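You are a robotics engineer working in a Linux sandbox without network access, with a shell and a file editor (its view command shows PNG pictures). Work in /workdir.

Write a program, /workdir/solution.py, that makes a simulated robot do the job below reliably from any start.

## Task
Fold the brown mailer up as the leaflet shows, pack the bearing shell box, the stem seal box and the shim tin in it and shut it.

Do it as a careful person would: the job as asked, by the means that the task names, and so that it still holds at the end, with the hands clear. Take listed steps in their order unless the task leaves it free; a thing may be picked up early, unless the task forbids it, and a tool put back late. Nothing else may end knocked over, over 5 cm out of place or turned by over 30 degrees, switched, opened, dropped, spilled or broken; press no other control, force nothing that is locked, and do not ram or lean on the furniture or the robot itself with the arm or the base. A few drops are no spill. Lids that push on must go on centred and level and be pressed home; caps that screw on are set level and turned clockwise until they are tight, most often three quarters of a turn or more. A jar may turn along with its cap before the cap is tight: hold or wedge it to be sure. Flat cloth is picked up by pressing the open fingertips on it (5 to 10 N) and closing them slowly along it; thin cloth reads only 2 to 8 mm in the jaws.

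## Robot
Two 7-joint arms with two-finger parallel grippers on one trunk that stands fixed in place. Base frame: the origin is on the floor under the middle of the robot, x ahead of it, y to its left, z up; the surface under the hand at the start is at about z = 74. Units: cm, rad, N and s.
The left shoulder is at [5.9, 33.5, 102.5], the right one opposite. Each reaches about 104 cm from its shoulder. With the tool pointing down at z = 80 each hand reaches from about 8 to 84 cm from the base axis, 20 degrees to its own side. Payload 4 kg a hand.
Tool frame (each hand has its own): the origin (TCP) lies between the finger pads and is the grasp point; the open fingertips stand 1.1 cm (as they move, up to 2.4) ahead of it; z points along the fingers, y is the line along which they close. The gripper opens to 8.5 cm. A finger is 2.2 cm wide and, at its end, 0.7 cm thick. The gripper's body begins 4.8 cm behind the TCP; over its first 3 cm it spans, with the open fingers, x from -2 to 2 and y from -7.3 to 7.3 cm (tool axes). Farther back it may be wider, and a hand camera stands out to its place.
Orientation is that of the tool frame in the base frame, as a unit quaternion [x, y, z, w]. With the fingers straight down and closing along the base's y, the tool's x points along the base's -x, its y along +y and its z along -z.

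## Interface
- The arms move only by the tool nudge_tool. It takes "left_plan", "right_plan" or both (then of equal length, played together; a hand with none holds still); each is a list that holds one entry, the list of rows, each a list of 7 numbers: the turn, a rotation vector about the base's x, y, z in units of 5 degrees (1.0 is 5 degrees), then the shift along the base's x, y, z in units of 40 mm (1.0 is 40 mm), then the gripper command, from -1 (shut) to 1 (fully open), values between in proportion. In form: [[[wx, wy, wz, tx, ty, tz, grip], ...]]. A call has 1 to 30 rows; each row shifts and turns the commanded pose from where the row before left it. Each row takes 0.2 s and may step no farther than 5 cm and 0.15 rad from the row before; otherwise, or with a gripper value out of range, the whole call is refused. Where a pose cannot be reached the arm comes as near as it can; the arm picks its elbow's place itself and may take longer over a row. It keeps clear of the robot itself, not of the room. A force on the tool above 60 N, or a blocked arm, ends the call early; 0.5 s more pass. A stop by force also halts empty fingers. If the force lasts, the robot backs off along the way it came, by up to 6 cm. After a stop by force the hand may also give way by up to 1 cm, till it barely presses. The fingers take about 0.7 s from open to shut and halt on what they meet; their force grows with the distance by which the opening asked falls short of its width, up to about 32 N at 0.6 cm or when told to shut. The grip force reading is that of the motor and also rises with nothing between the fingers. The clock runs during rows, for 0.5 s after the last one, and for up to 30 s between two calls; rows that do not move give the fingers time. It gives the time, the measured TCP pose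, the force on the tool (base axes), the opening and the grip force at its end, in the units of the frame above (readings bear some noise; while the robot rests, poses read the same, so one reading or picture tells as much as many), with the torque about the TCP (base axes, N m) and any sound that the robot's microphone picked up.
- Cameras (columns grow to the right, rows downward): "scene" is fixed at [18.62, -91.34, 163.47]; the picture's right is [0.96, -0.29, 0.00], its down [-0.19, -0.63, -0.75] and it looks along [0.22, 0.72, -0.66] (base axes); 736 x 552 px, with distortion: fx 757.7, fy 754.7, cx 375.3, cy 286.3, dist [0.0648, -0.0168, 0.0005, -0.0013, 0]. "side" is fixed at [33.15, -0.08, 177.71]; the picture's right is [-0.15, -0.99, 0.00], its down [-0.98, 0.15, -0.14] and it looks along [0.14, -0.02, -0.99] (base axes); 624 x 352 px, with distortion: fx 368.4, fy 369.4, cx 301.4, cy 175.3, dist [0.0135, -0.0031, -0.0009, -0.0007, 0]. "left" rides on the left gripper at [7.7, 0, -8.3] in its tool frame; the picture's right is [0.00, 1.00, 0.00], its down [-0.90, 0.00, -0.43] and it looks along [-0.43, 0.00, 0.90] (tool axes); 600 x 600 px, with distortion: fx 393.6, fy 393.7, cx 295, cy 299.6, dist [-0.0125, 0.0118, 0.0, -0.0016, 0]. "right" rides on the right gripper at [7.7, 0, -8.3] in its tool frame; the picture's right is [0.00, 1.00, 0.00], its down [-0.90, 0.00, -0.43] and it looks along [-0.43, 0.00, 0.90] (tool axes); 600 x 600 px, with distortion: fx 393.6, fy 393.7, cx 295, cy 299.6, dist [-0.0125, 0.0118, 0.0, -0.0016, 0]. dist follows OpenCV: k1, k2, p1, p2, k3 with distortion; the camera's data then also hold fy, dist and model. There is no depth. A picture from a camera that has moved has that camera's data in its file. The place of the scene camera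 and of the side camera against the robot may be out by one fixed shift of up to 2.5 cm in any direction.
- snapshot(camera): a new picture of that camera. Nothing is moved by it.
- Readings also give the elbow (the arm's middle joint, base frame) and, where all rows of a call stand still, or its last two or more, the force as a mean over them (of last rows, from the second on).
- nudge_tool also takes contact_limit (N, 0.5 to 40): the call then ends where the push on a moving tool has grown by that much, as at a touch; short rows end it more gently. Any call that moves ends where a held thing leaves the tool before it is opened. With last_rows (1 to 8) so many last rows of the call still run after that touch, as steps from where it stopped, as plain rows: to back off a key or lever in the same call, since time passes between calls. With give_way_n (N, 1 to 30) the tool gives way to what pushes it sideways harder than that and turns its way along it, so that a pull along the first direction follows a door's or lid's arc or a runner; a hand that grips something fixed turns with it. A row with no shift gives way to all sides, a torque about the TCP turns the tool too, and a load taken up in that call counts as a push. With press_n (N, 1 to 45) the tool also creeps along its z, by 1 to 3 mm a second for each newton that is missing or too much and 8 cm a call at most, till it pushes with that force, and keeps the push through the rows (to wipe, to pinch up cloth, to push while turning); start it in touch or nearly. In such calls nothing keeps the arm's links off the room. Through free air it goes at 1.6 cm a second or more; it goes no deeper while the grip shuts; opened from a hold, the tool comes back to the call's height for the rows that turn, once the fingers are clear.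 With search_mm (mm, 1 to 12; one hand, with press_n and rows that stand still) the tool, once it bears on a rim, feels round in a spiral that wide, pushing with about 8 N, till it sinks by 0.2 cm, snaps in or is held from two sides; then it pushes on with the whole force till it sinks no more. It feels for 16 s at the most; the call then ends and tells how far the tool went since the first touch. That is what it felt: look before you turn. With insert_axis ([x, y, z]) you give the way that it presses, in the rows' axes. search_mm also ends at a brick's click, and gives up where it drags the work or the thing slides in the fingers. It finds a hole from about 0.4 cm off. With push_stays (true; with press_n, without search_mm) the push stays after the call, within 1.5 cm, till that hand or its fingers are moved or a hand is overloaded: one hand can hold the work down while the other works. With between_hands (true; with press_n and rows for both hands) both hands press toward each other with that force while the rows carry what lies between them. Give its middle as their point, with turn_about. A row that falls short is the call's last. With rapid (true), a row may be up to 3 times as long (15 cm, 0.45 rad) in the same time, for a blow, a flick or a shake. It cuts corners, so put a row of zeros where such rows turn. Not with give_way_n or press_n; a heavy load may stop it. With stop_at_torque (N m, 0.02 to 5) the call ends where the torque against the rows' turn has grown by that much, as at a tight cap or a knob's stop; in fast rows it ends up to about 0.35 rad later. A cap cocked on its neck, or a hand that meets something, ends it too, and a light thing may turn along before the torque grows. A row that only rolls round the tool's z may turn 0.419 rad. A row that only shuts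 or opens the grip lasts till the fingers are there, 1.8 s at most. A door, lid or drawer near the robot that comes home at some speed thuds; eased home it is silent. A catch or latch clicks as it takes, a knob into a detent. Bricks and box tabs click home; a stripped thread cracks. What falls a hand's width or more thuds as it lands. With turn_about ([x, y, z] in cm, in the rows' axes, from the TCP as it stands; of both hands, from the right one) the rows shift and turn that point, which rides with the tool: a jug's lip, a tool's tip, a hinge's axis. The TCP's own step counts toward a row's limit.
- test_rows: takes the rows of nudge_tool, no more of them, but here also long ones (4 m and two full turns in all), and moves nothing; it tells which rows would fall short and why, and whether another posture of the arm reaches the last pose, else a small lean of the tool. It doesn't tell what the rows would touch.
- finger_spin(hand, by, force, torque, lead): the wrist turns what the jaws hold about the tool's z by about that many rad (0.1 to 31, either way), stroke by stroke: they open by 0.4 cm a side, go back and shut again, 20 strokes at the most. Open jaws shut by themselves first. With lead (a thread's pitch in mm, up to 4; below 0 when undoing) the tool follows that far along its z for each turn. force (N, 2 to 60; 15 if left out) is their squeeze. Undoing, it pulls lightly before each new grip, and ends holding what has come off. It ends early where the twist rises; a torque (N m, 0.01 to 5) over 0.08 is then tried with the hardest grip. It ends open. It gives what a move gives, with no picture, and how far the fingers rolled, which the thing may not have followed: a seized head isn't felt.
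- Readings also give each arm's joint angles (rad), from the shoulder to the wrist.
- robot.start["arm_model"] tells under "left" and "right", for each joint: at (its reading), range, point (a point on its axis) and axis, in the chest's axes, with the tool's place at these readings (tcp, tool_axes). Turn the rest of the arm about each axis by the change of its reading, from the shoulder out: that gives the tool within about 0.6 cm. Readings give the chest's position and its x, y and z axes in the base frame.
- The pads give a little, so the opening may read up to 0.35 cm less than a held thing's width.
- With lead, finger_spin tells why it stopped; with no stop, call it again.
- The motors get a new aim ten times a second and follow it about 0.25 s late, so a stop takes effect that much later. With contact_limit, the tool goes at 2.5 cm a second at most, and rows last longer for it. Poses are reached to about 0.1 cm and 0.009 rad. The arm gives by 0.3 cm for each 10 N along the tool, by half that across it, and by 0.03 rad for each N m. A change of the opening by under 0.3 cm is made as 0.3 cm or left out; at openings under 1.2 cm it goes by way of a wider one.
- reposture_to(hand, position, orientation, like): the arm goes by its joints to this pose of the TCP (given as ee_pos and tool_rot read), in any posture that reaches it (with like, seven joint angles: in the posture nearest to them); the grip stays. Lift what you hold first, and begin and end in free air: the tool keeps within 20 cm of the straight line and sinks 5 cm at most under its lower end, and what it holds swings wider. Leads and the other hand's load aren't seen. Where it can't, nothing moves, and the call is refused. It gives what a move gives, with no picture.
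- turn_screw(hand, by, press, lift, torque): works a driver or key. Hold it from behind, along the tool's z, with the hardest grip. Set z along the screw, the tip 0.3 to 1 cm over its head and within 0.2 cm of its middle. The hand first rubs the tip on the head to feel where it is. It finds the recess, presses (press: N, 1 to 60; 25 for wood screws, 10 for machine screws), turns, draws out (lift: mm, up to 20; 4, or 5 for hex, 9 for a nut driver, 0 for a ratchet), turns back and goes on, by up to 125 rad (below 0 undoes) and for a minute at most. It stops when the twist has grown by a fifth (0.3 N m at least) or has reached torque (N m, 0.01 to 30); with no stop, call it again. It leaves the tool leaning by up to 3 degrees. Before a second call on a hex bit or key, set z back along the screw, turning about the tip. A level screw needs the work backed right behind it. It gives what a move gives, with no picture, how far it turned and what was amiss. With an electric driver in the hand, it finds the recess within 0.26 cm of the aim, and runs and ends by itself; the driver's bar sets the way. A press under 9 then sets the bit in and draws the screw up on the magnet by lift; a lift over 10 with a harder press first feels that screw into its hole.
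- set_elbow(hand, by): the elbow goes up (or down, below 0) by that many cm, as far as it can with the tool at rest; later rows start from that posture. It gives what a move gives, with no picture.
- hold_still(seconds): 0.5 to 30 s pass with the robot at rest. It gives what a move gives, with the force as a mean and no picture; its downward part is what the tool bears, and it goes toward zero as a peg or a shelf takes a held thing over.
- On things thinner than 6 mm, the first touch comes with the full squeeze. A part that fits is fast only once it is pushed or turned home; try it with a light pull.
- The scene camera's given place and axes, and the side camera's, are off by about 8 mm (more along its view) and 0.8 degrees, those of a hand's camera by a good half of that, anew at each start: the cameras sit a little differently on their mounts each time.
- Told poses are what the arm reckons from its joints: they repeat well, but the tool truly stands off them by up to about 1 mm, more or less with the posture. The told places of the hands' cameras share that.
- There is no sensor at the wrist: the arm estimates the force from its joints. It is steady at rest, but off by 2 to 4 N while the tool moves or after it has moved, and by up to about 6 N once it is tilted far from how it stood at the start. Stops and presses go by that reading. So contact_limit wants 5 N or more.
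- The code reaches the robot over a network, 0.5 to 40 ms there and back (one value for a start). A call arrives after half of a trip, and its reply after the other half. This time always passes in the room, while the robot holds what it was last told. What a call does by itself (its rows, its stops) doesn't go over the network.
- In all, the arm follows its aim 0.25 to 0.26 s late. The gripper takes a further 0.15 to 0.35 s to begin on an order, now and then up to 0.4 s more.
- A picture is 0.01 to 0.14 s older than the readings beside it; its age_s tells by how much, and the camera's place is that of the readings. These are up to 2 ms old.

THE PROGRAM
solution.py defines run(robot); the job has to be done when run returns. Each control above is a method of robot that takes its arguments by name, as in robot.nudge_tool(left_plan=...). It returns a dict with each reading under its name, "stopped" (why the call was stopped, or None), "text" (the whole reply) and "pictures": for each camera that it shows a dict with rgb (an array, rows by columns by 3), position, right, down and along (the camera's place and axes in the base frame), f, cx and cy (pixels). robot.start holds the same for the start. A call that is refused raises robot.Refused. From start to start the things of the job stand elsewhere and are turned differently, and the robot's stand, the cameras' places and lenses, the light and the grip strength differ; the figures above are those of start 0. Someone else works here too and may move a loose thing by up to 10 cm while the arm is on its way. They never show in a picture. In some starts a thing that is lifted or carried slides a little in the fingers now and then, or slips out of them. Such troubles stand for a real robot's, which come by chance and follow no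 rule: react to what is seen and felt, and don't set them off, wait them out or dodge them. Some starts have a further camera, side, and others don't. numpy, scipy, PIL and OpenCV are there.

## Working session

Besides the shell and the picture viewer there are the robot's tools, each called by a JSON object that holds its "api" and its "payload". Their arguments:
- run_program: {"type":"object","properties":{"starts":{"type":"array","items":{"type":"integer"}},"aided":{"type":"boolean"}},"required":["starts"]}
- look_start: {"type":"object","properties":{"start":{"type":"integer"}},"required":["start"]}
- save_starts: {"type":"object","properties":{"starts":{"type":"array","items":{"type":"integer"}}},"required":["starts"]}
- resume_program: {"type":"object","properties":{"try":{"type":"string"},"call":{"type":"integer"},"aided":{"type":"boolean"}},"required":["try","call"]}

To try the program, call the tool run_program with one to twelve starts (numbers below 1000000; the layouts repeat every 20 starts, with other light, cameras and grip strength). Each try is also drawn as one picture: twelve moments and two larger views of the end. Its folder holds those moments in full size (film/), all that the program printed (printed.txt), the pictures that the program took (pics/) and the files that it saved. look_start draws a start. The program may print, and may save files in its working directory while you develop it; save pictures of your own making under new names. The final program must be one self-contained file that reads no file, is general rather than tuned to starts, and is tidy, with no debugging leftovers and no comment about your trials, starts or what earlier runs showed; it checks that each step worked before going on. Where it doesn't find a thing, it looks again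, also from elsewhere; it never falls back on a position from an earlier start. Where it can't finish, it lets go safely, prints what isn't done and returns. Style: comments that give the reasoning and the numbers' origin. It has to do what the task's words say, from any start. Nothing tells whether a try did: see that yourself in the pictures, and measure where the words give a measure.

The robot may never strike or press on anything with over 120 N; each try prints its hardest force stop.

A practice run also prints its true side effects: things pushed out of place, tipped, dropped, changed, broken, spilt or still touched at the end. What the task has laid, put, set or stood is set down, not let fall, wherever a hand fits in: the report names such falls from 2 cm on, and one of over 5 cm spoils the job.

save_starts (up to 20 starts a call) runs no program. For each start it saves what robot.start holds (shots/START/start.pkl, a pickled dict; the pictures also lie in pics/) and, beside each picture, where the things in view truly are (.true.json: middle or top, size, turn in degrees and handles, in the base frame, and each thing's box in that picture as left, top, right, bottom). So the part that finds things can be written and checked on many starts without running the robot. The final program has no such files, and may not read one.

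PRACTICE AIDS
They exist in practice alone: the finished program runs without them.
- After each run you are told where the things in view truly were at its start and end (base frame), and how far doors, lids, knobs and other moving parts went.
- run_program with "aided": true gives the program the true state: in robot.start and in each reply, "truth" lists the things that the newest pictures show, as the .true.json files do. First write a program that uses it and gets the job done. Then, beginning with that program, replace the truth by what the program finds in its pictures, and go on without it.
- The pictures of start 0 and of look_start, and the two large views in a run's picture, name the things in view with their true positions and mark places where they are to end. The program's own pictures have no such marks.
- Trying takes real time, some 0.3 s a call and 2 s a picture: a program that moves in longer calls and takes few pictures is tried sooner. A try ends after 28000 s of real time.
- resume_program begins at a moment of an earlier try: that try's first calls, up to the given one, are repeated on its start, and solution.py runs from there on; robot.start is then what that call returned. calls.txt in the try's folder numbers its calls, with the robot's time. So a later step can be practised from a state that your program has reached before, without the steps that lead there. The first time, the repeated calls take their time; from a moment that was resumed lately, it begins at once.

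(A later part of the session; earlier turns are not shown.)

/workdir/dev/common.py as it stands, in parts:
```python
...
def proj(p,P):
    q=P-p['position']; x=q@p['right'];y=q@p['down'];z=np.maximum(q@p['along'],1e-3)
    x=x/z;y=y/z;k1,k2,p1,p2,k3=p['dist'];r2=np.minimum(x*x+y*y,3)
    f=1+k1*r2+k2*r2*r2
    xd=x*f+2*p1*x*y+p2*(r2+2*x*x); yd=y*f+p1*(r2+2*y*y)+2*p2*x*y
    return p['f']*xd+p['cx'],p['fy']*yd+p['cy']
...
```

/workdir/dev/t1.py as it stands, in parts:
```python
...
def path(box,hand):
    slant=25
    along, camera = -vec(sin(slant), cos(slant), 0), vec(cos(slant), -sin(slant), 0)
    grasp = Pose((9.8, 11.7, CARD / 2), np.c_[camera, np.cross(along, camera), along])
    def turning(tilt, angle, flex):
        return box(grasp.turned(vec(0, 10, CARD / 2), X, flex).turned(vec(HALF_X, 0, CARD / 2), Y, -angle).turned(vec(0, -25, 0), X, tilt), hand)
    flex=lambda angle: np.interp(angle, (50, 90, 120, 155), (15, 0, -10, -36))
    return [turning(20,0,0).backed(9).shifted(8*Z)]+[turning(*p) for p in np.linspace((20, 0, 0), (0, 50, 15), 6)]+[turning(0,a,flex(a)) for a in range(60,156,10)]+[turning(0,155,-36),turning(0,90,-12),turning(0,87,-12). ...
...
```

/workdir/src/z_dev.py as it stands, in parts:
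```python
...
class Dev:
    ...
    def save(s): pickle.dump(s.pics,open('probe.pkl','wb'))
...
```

```bash
cd /workdir; cp src/c_job.py dev/c_job_v5.py; cat dev/sh2.py dev/common.py; python3 - <<'E'
import pickle
p=pickle.load(open('/workdir/runs/071_start70/probe.pkl','rb'))
print(' '.join(p)); k=list(p)[0]; print({a:(b if a not in('rgb','truth','hands') else '...') for a,b in p[k].items()})
print(p[k]['truth']['shim tin'] if 'shim tin' in p[k]['truth'] else '', p[k]['truth']['brown mailer'], list(p[k]['truth']))
E
python3 dev/sh2.py 071_start70 000 001 002 003 004 005 006 007
```

```text
import sys,pickle
from PIL import Image,ImageDraw
run=sys.argv[1]
d=pickle.load(open('/workdir/runs/'+run+'/probe.pkl','rb'))
names=sys.argv[2:] or list(d)
n=len(names);c=min(n,3) if n!=4 else 2;S=600
W=Image.new('RGB',(S*c,S*((n+c-1)//c)))
for i,k in enumerate(names):
    im=Image.fromarray(d[k]['rgb'])
    if im.size==(600,600): im=im.rotate(180)
    im.thumbnail((S,S)); ImageDraw.Draw(im).text((5,5),k,fill=(255,255,0))
    W.paste(im,((i%c)*S,(i//c)*S))
W.save('/workdir/dev/a.png')
import pickle,numpy as np,cv2,json,glob
from PIL import Image
def proj(p,P):
    q=P-p['position']; x=q@p['right'];y=q@p['down'];z=np.maximum(q@p['along'],1e-3)
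    x=x/z;y=y/z;k1,k2,p1,p2,k3=p['dist'];r2=np.minimum(x*x+y*y,3)
    f=1+k1*r2+k2*r2*r2
    xd=x*f+2*p1*x*y+p2*(r2+2*x*x); yd=y*f+p1*(r2+2*y*y)+2*p2*x*y
    return p['f']*xd+p['cx'],p['fy']*yd+p['cy']
def truth(s):
    th={}
    for f in glob.glob(f'/workdir/shots/{s}/pics/*.true.json'):
        for t in json.load(open(f))['things']: th[t['name']]=t
    return th
def start(s): return pickle.load(open(f'/workdir/shots/{s}/start.pkl','rb'))
def frame(th):
    c=np.array(th['brown mailer']['centre'])
    l=np.array(th['brown mailer left inner wall']['centre'])-np.array(th['brown mailer right inner wall']['centre'])
    return c[0],c[1],np.degrees(np.arctan2(-l[0],l[1]))
def lastrun(): return sorted(glob.glob('/workdir/runs/*'))[-1]
000_survey_l 000_survey_r 002_survey_l 002_survey_r 004_survey_l 004_survey_r 006_survey_l 006_survey_r 008_shim tin 009_shim tin 010_shim tin 011_stem seal box 012_stem seal box 013_stem seal box 014_bearing shell box 015_bearing shell box 016_bearing shell box 017_press_floor_l 018_front_wall_l 018_front_wall_r 020_press_floor_l 021_front_wall_l 021_front_wall_r 023_take_front_r 024_back_wall_l 024_back_wall_r 026_take_front_r 027_square_up_l 027_square_up_r 029_take_front_l 030_ears_l 030_ears_r 032_ears_l 032_ears_r 034_take_front_r 035_ears_l 035_ears_r 037_ears_l 037_ears_r 039_take_front_l 040_raise_side_l 040_raise_side_r 042_take_front_r 043_raise_side_l 043_raise_side_r 045_take_front_l 046_roll_side_l 046_roll_side_r 048_take_front_r 049_roll_side_l 049_roll_side_r 051_shim tin 052_shim tin 053_pack_l 054_shim tin 055_pack_l 055_pack_r 057_stem seal box 058_stem seal box 059_back_off_l 059_back_off_r 061_stem seal box 062_stem seal box 063_pack_r 064_stem seal box 065_pack_l 065_pack_r 067_bearing shell box 068_bearing shell box 069_pack_l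 070_bearing shell box 071_pack_l 071_pack_r 073_take_front_l 074_lid_flaps_l 074_lid_flaps_r 076_take_front_r 077_lid_flaps_l 077_lid_flaps_r 079_back_off_l 079_back_off_r
{'position': array([ 29.23,  22.03, 113.28]), 'right': array([-1.0e-04,  1.0e+00, -4.6e-03]), 'down': array([0.9359, 0.0017, 0.3525]), 'along': array([ 0.3525, -0.0042, -0.9358]), 'f': 393.6, 'cx': 295.0, 'cy': 299.6, 'fy': 393.7, 'dist': array([-0.0125,  0.0118,  0.    , -0.0016,  0.    ]), 'model': 'radial', 'age_s': 0.038, 'rgb': '...', 'truth': '...', 'gap': 0.0, 'expected': {'front': 0, 'left outer': 0, 'right outer': 0}, 'before': None, 'hands': '...'}
{'name': 'shim tin', 'centre': [33.0, -41.0, 74.8], 'size': [5.3, 5.3, 1.6], 'yaw': 71.0, 'tilt': 0, 'foot_top_z': [74.0, 75.6]} {'name': 'brown mailer', 'centre': [37.9, -15.1, 74.1], 'size': [20.6, 12.3, 0.3], 'yaw': -75.0, 'tilt': 0, 'foot_top_z': [74.0, 74.3]} ['brown mailer', 'bearing shell box', 'brown mailer inside', 'stem seal box', 'shim tin', 'brown mailer right outer wall', 'brown mailer front wall', 'brown mailer right front ear', 'brown mailer right wall top', 'brown mailer right back ear', 'brown mailer back wall', 'brown mailer right inner wall', 'brown mailer left inner wall', 'brown mailer left front ear', 'brown mailer left outer wall', 'brown mailer left wall top']Traceback (most recent call last):
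  File "/workdir/dev/sh2.py", line 9, in <module>
    im=Image.fromarray(d[k]['rgb'])
                       ~^^^
KeyError: '000'
```

```bash
cd /workdir; cat > dev/sh2.py <<'E'
import sys,pickle
from PIL import Image,ImageDraw
run=sys.argv[1]
d=pickle.load(open('/workdir/runs/'+run+'/probe.pkl','rb'))
names=[k for a in sys.argv[2:] for k in d if k.startswith(a)] or list(d)
n=len(names);c=min(n,4);S=480 if n>3 else 600
W=Image.new('RGB',(S*c,S*((n+c-1)//c)))
for i,k in enumerate(names):
    im=Image.fromarray(d[k]['rgb'])
    if im.size==(600,600): im=im.rotate(180)
    im.thumbnail((S,S)); ImageDraw.Draw(im).text((5,5),k,fill=(255,255,0))
    W.paste(im,((i%c)*S,(i//c)*S))
W.save('/workdir/dev/a.png')
E
python3 dev/sh2.py 071_start70 000 002 004 006 021 024 030 032; cp dev/a.png dev/b.png;  python3 dev/sh2.py 071_start70 043 049 051 052 054 059 070 077 079_back_off_l
```

```text
(no output)
```

View /workdir/dev/b.png

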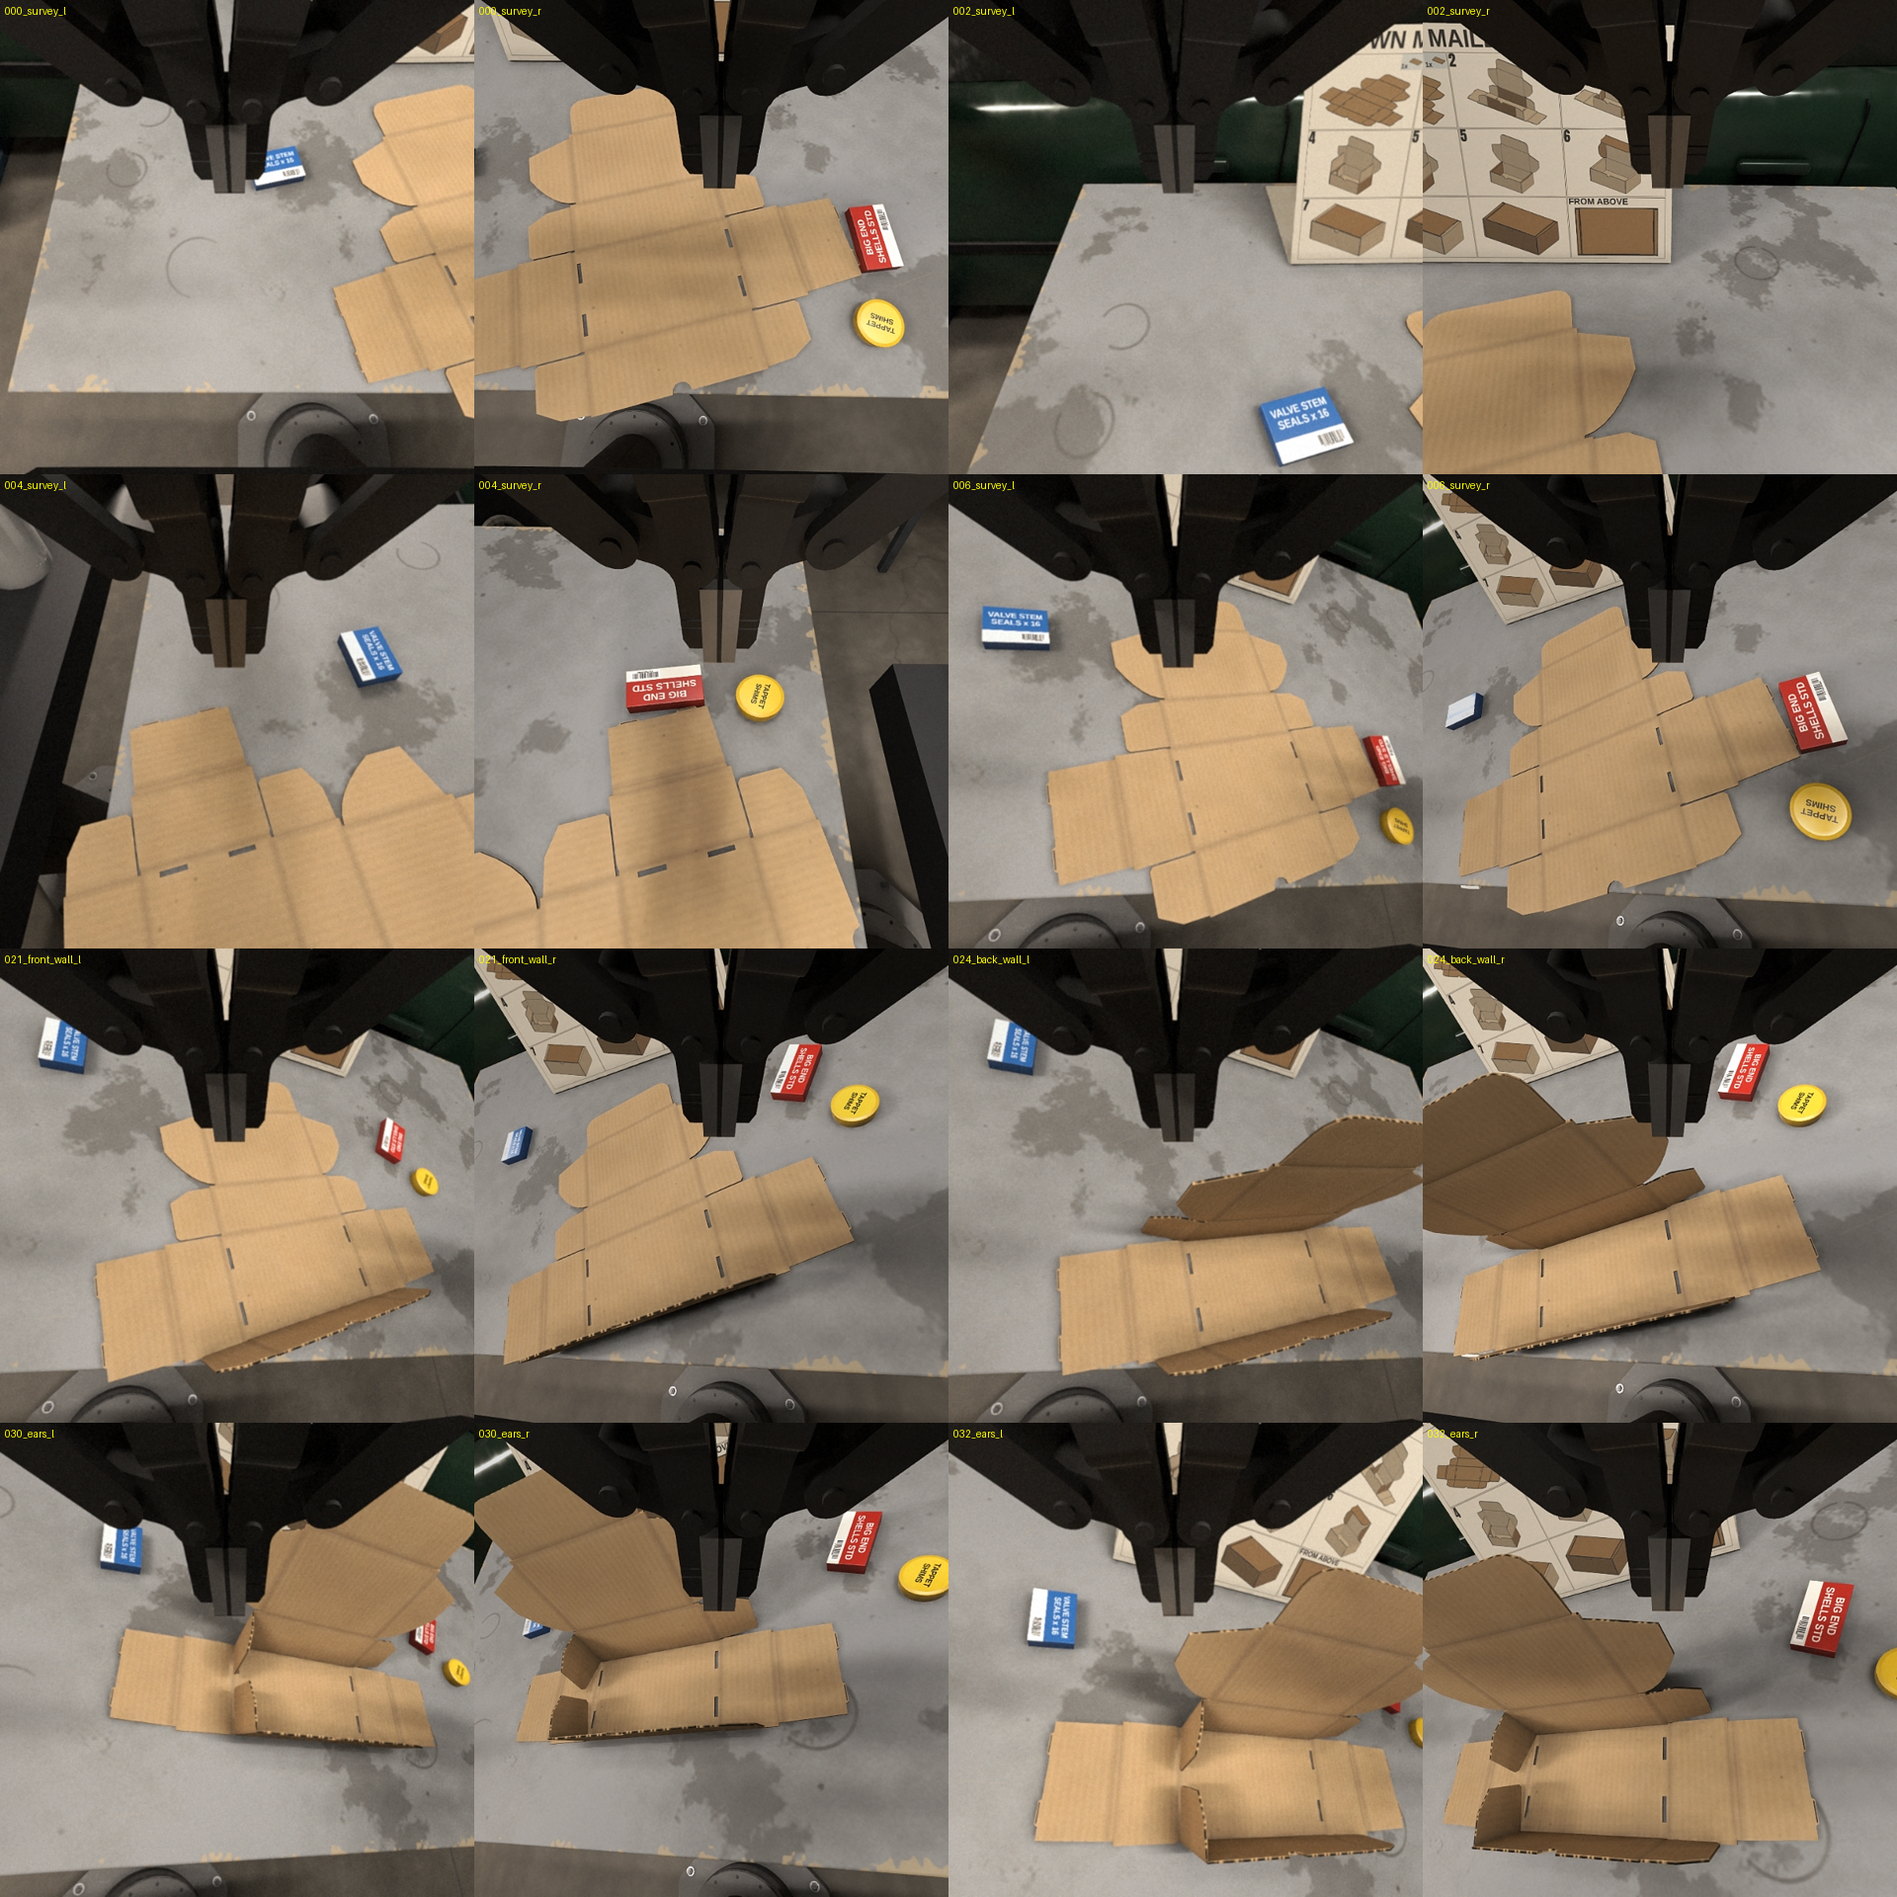

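View /workdir/dev/a.png

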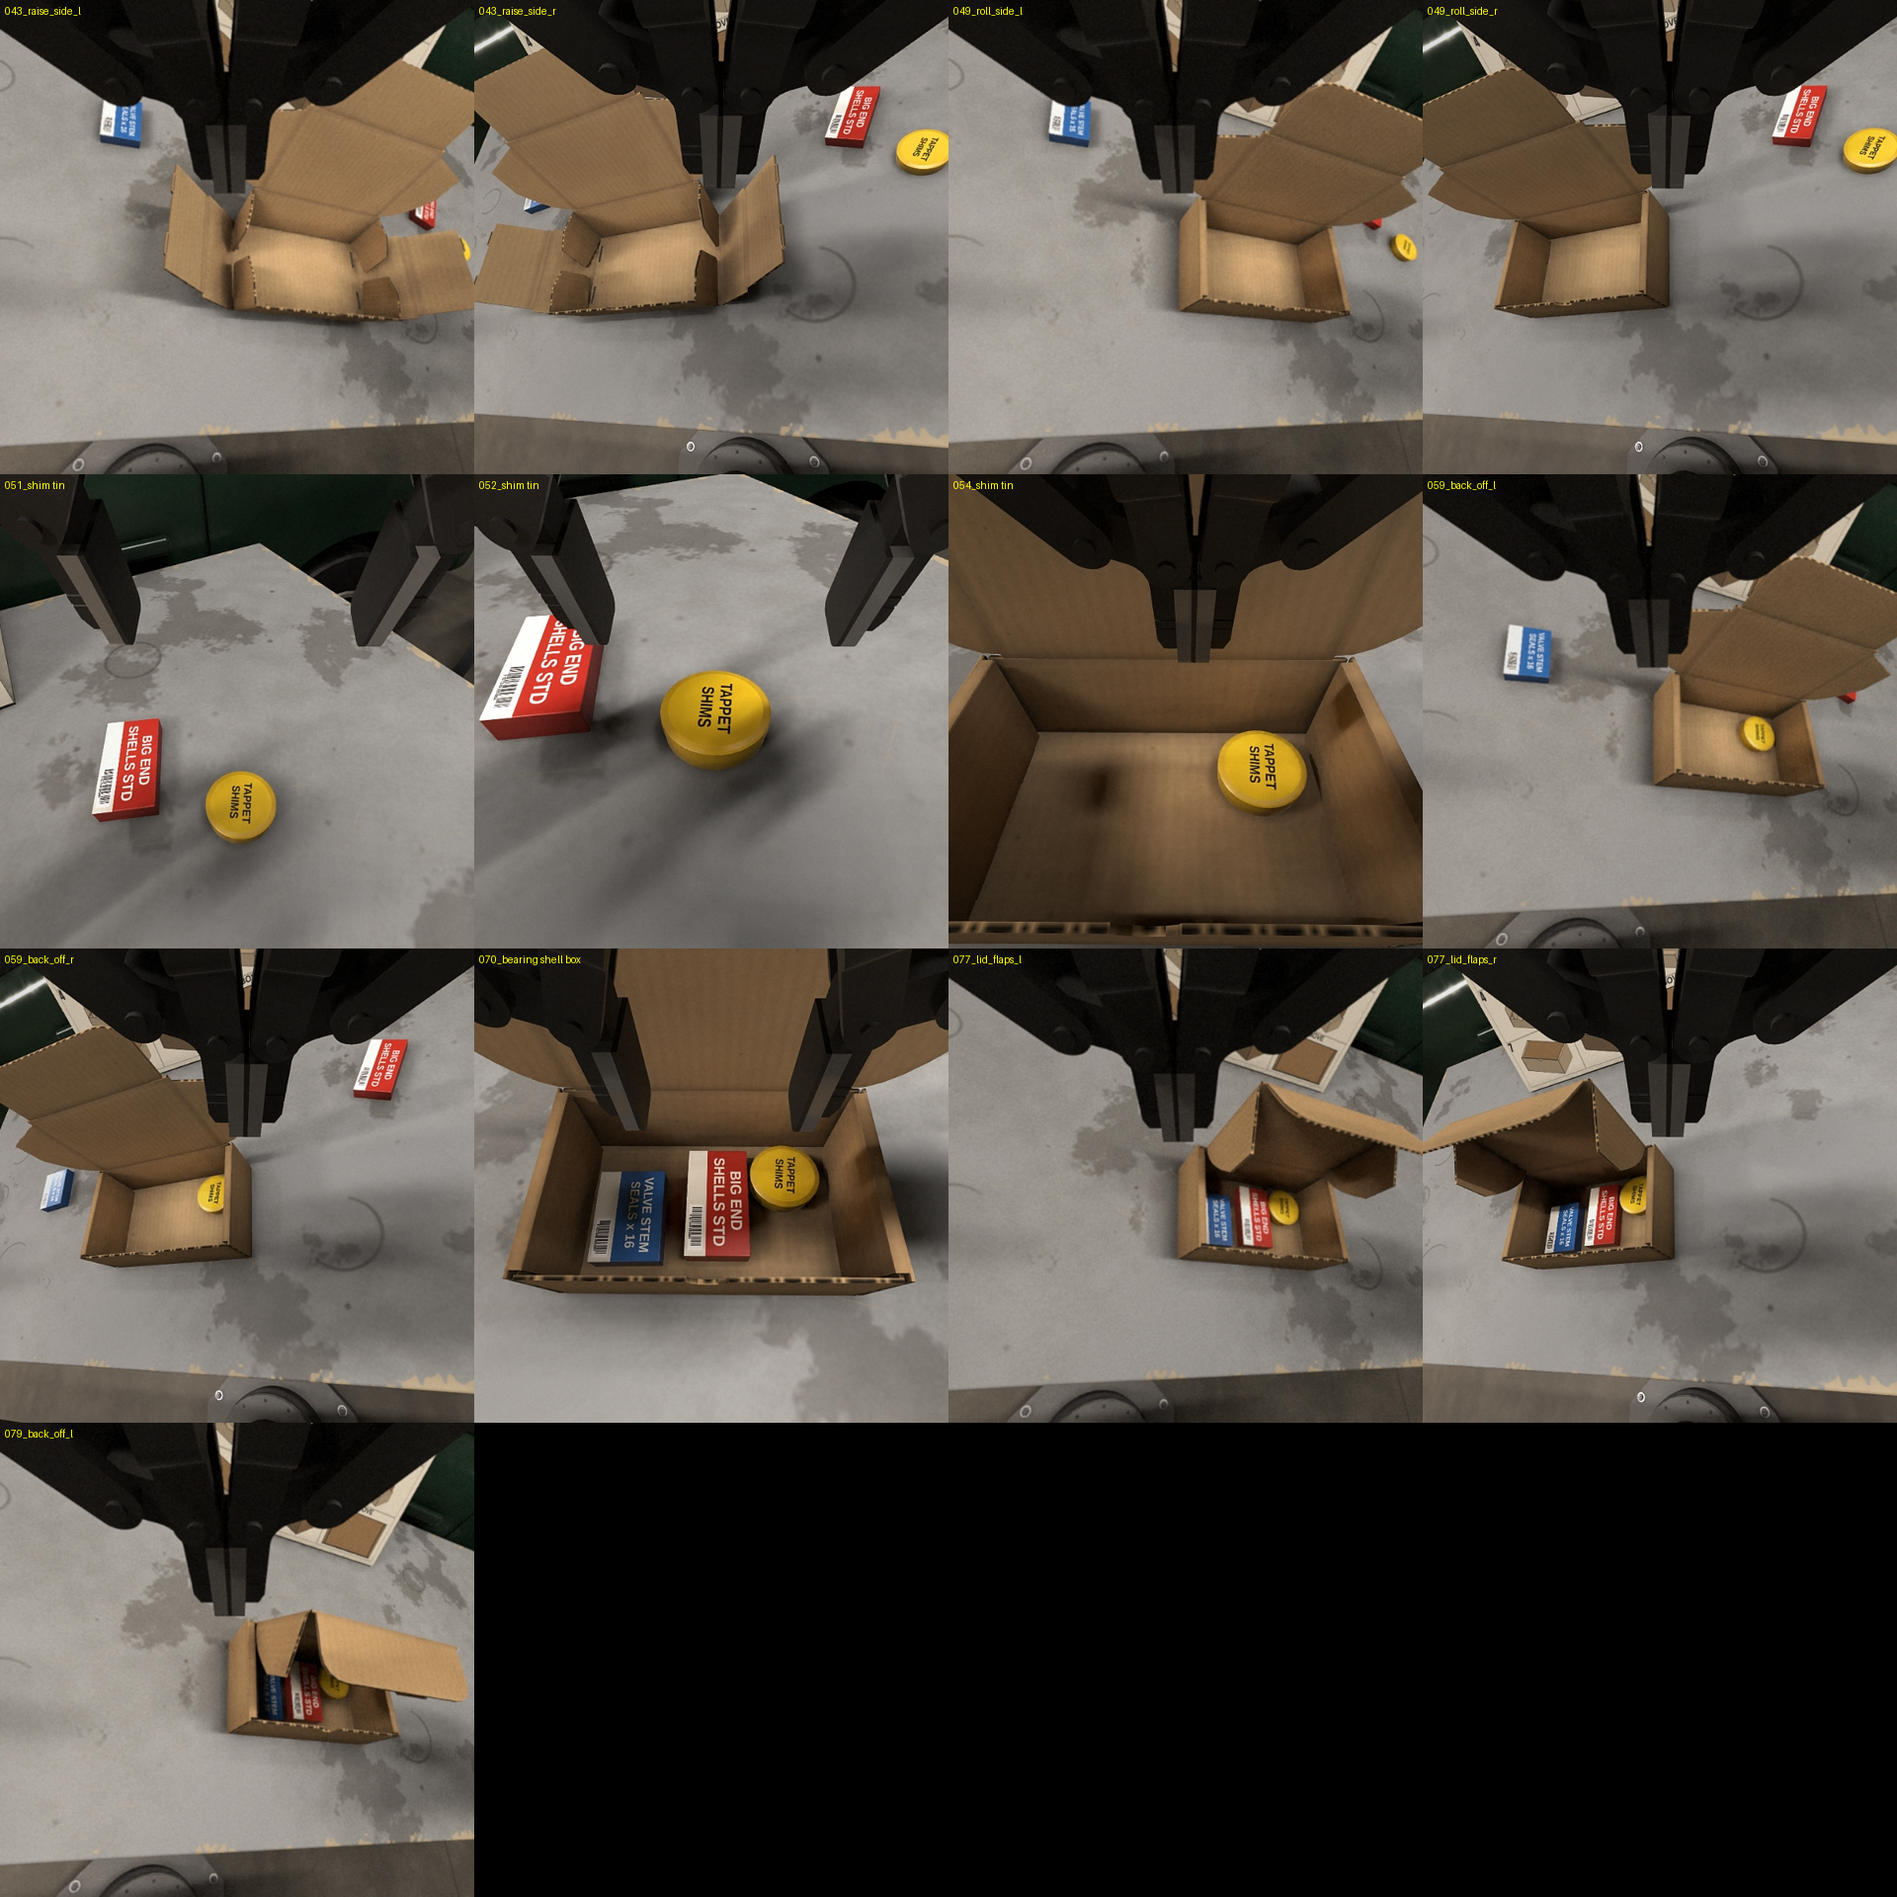

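```bash
cd /workdir; python3 - <<'E'
import pickle,glob,numpy as np,sys
sys.path.insert(0,'dev')
from common import proj
from PIL import Image
tiles=[]
for r in sorted(glob.glob('runs/071_*')+glob.glob('runs/065_*')+glob.glob('runs/064_*')):
    d=pickle.load(open(r+'/probe.pkl','rb')); row=[]
    for name in ('shim tin','stem seal box','bearing shell box'):
        ks=[k for k in d if k.endswith(name) and name in d[k]['truth']][:2]
        for k in ks+[None]*(2-len(ks)):
            if k is None: row.append(np.zeros((110,110,3),np.uint8)); continue
            p=d[k]; c=np.array(p['truth'][name]['centre']); u,v=proj(p,c); s=int(6.5*393/np.linalg.norm(c-p['position']))
            row.append(np.array(Image.fromarray(p['rgb']).crop((int(u-s),int(v-s),int(u+s),int(v+s))).resize((110,110))))
    tiles.append(np.hstack(row))
h=(len(tiles)+1)//2
if len(tiles)%2: tiles.append(tiles[0]*0)
Image.fromarray(np.hstack([np.vstack(tiles[:h]),np.vstack(tiles[h:])])).save('dev/a.png')
for r in sorted(glob.glob('runs/071_*')+glob.glob('runs/065_*')):
    d=pickle.load(open(r+'/probe.pkl','rb')); out=[]
    for k in ('006_survey_l','006_survey_r'):
        im=d[k]['rgb'][:330].reshape(-1,3).astype(float)+1; l=np.log(im); a=l[:,0]-l[:,1]; b=l[:,1]-l[:,2]; g=im[:,1]
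        t=(abs(a+b)<.3)&(g>60); c=(a+b>.4)&(a+b<.9)&(g>80)
        out.append('tab %.2f %.2f g%3.0f card %.2f %.2f g%3.0f fing %3.0f'%(np.median(a[t]),np.median(b[t]),np.median(g[t]),np.median(a[c]),np.median(b[c]),np.median(g[c]),np.median(d[k]['rgb'][570:,:150])))
    print(r[-7:],' | '.join(out))
E
```

```text
start41 tab 0.04 0.07 g 76 card 0.16 0.29 g147 fing   3 | tab 0.11 0.08 g 82 card 0.23 0.32 g145 fing  12
start43 tab 0.03 0.05 g123 card 0.20 0.34 g140 fing   8 | tab 0.02 0.06 g 94 card 0.19 0.34 g131 fing   4
start46 tab 0.03 0.04 g 95 card 0.19 0.31 g144 fing  15 | tab 0.02 0.00 g102 card 0.18 0.27 g153 fing   3
start50 tab 0.04 0.07 g151 card 0.21 0.34 g174 fing  12 | tab -0.01 0.05 g138 card 0.15 0.31 g193 fing   8
start58 tab 0.03 0.06 g118 card 0.19 0.34 g149 fing   9 | tab 0.08 0.08 g104 card 0.25 0.36 g133 fing   3
start61 tab 0.09 0.09 g 73 card 0.22 0.31 g148 fing  10 | tab 0.08 0.04 g 80 card 0.22 0.28 g160 fing   4
start67 tab 0.01 0.06 g117 card 0.18 0.34 g161 fing   6 | tab 0.05 0.05 g 90 card 0.21 0.32 g145 fing   7
start69 tab 0.08 0.12 g 77 card 0.22 0.37 g142 fing   3 | tab 0.09 0.13 g 92 card 0.25 0.40 g155 fing   6
start70 tab 0.04 0.06 g149 card 0.21 0.33 g170 fing  18 | tab 0.04 0.05 g111 card 0.21 0.32 g149 fing  13
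start73 tab 0.03 0.01 g111 card 0.19 0.28 g148 fing  10 | tab 0.03 0.01 g 96 card 0.19 0.28 g143 fing   8
start78 tab 0.05 0.05 g116 card 0.22 0.34 g134 fing   6 | tab 0.06 0.05 g 99 card 0.23 0.33 g135 fing   4
```

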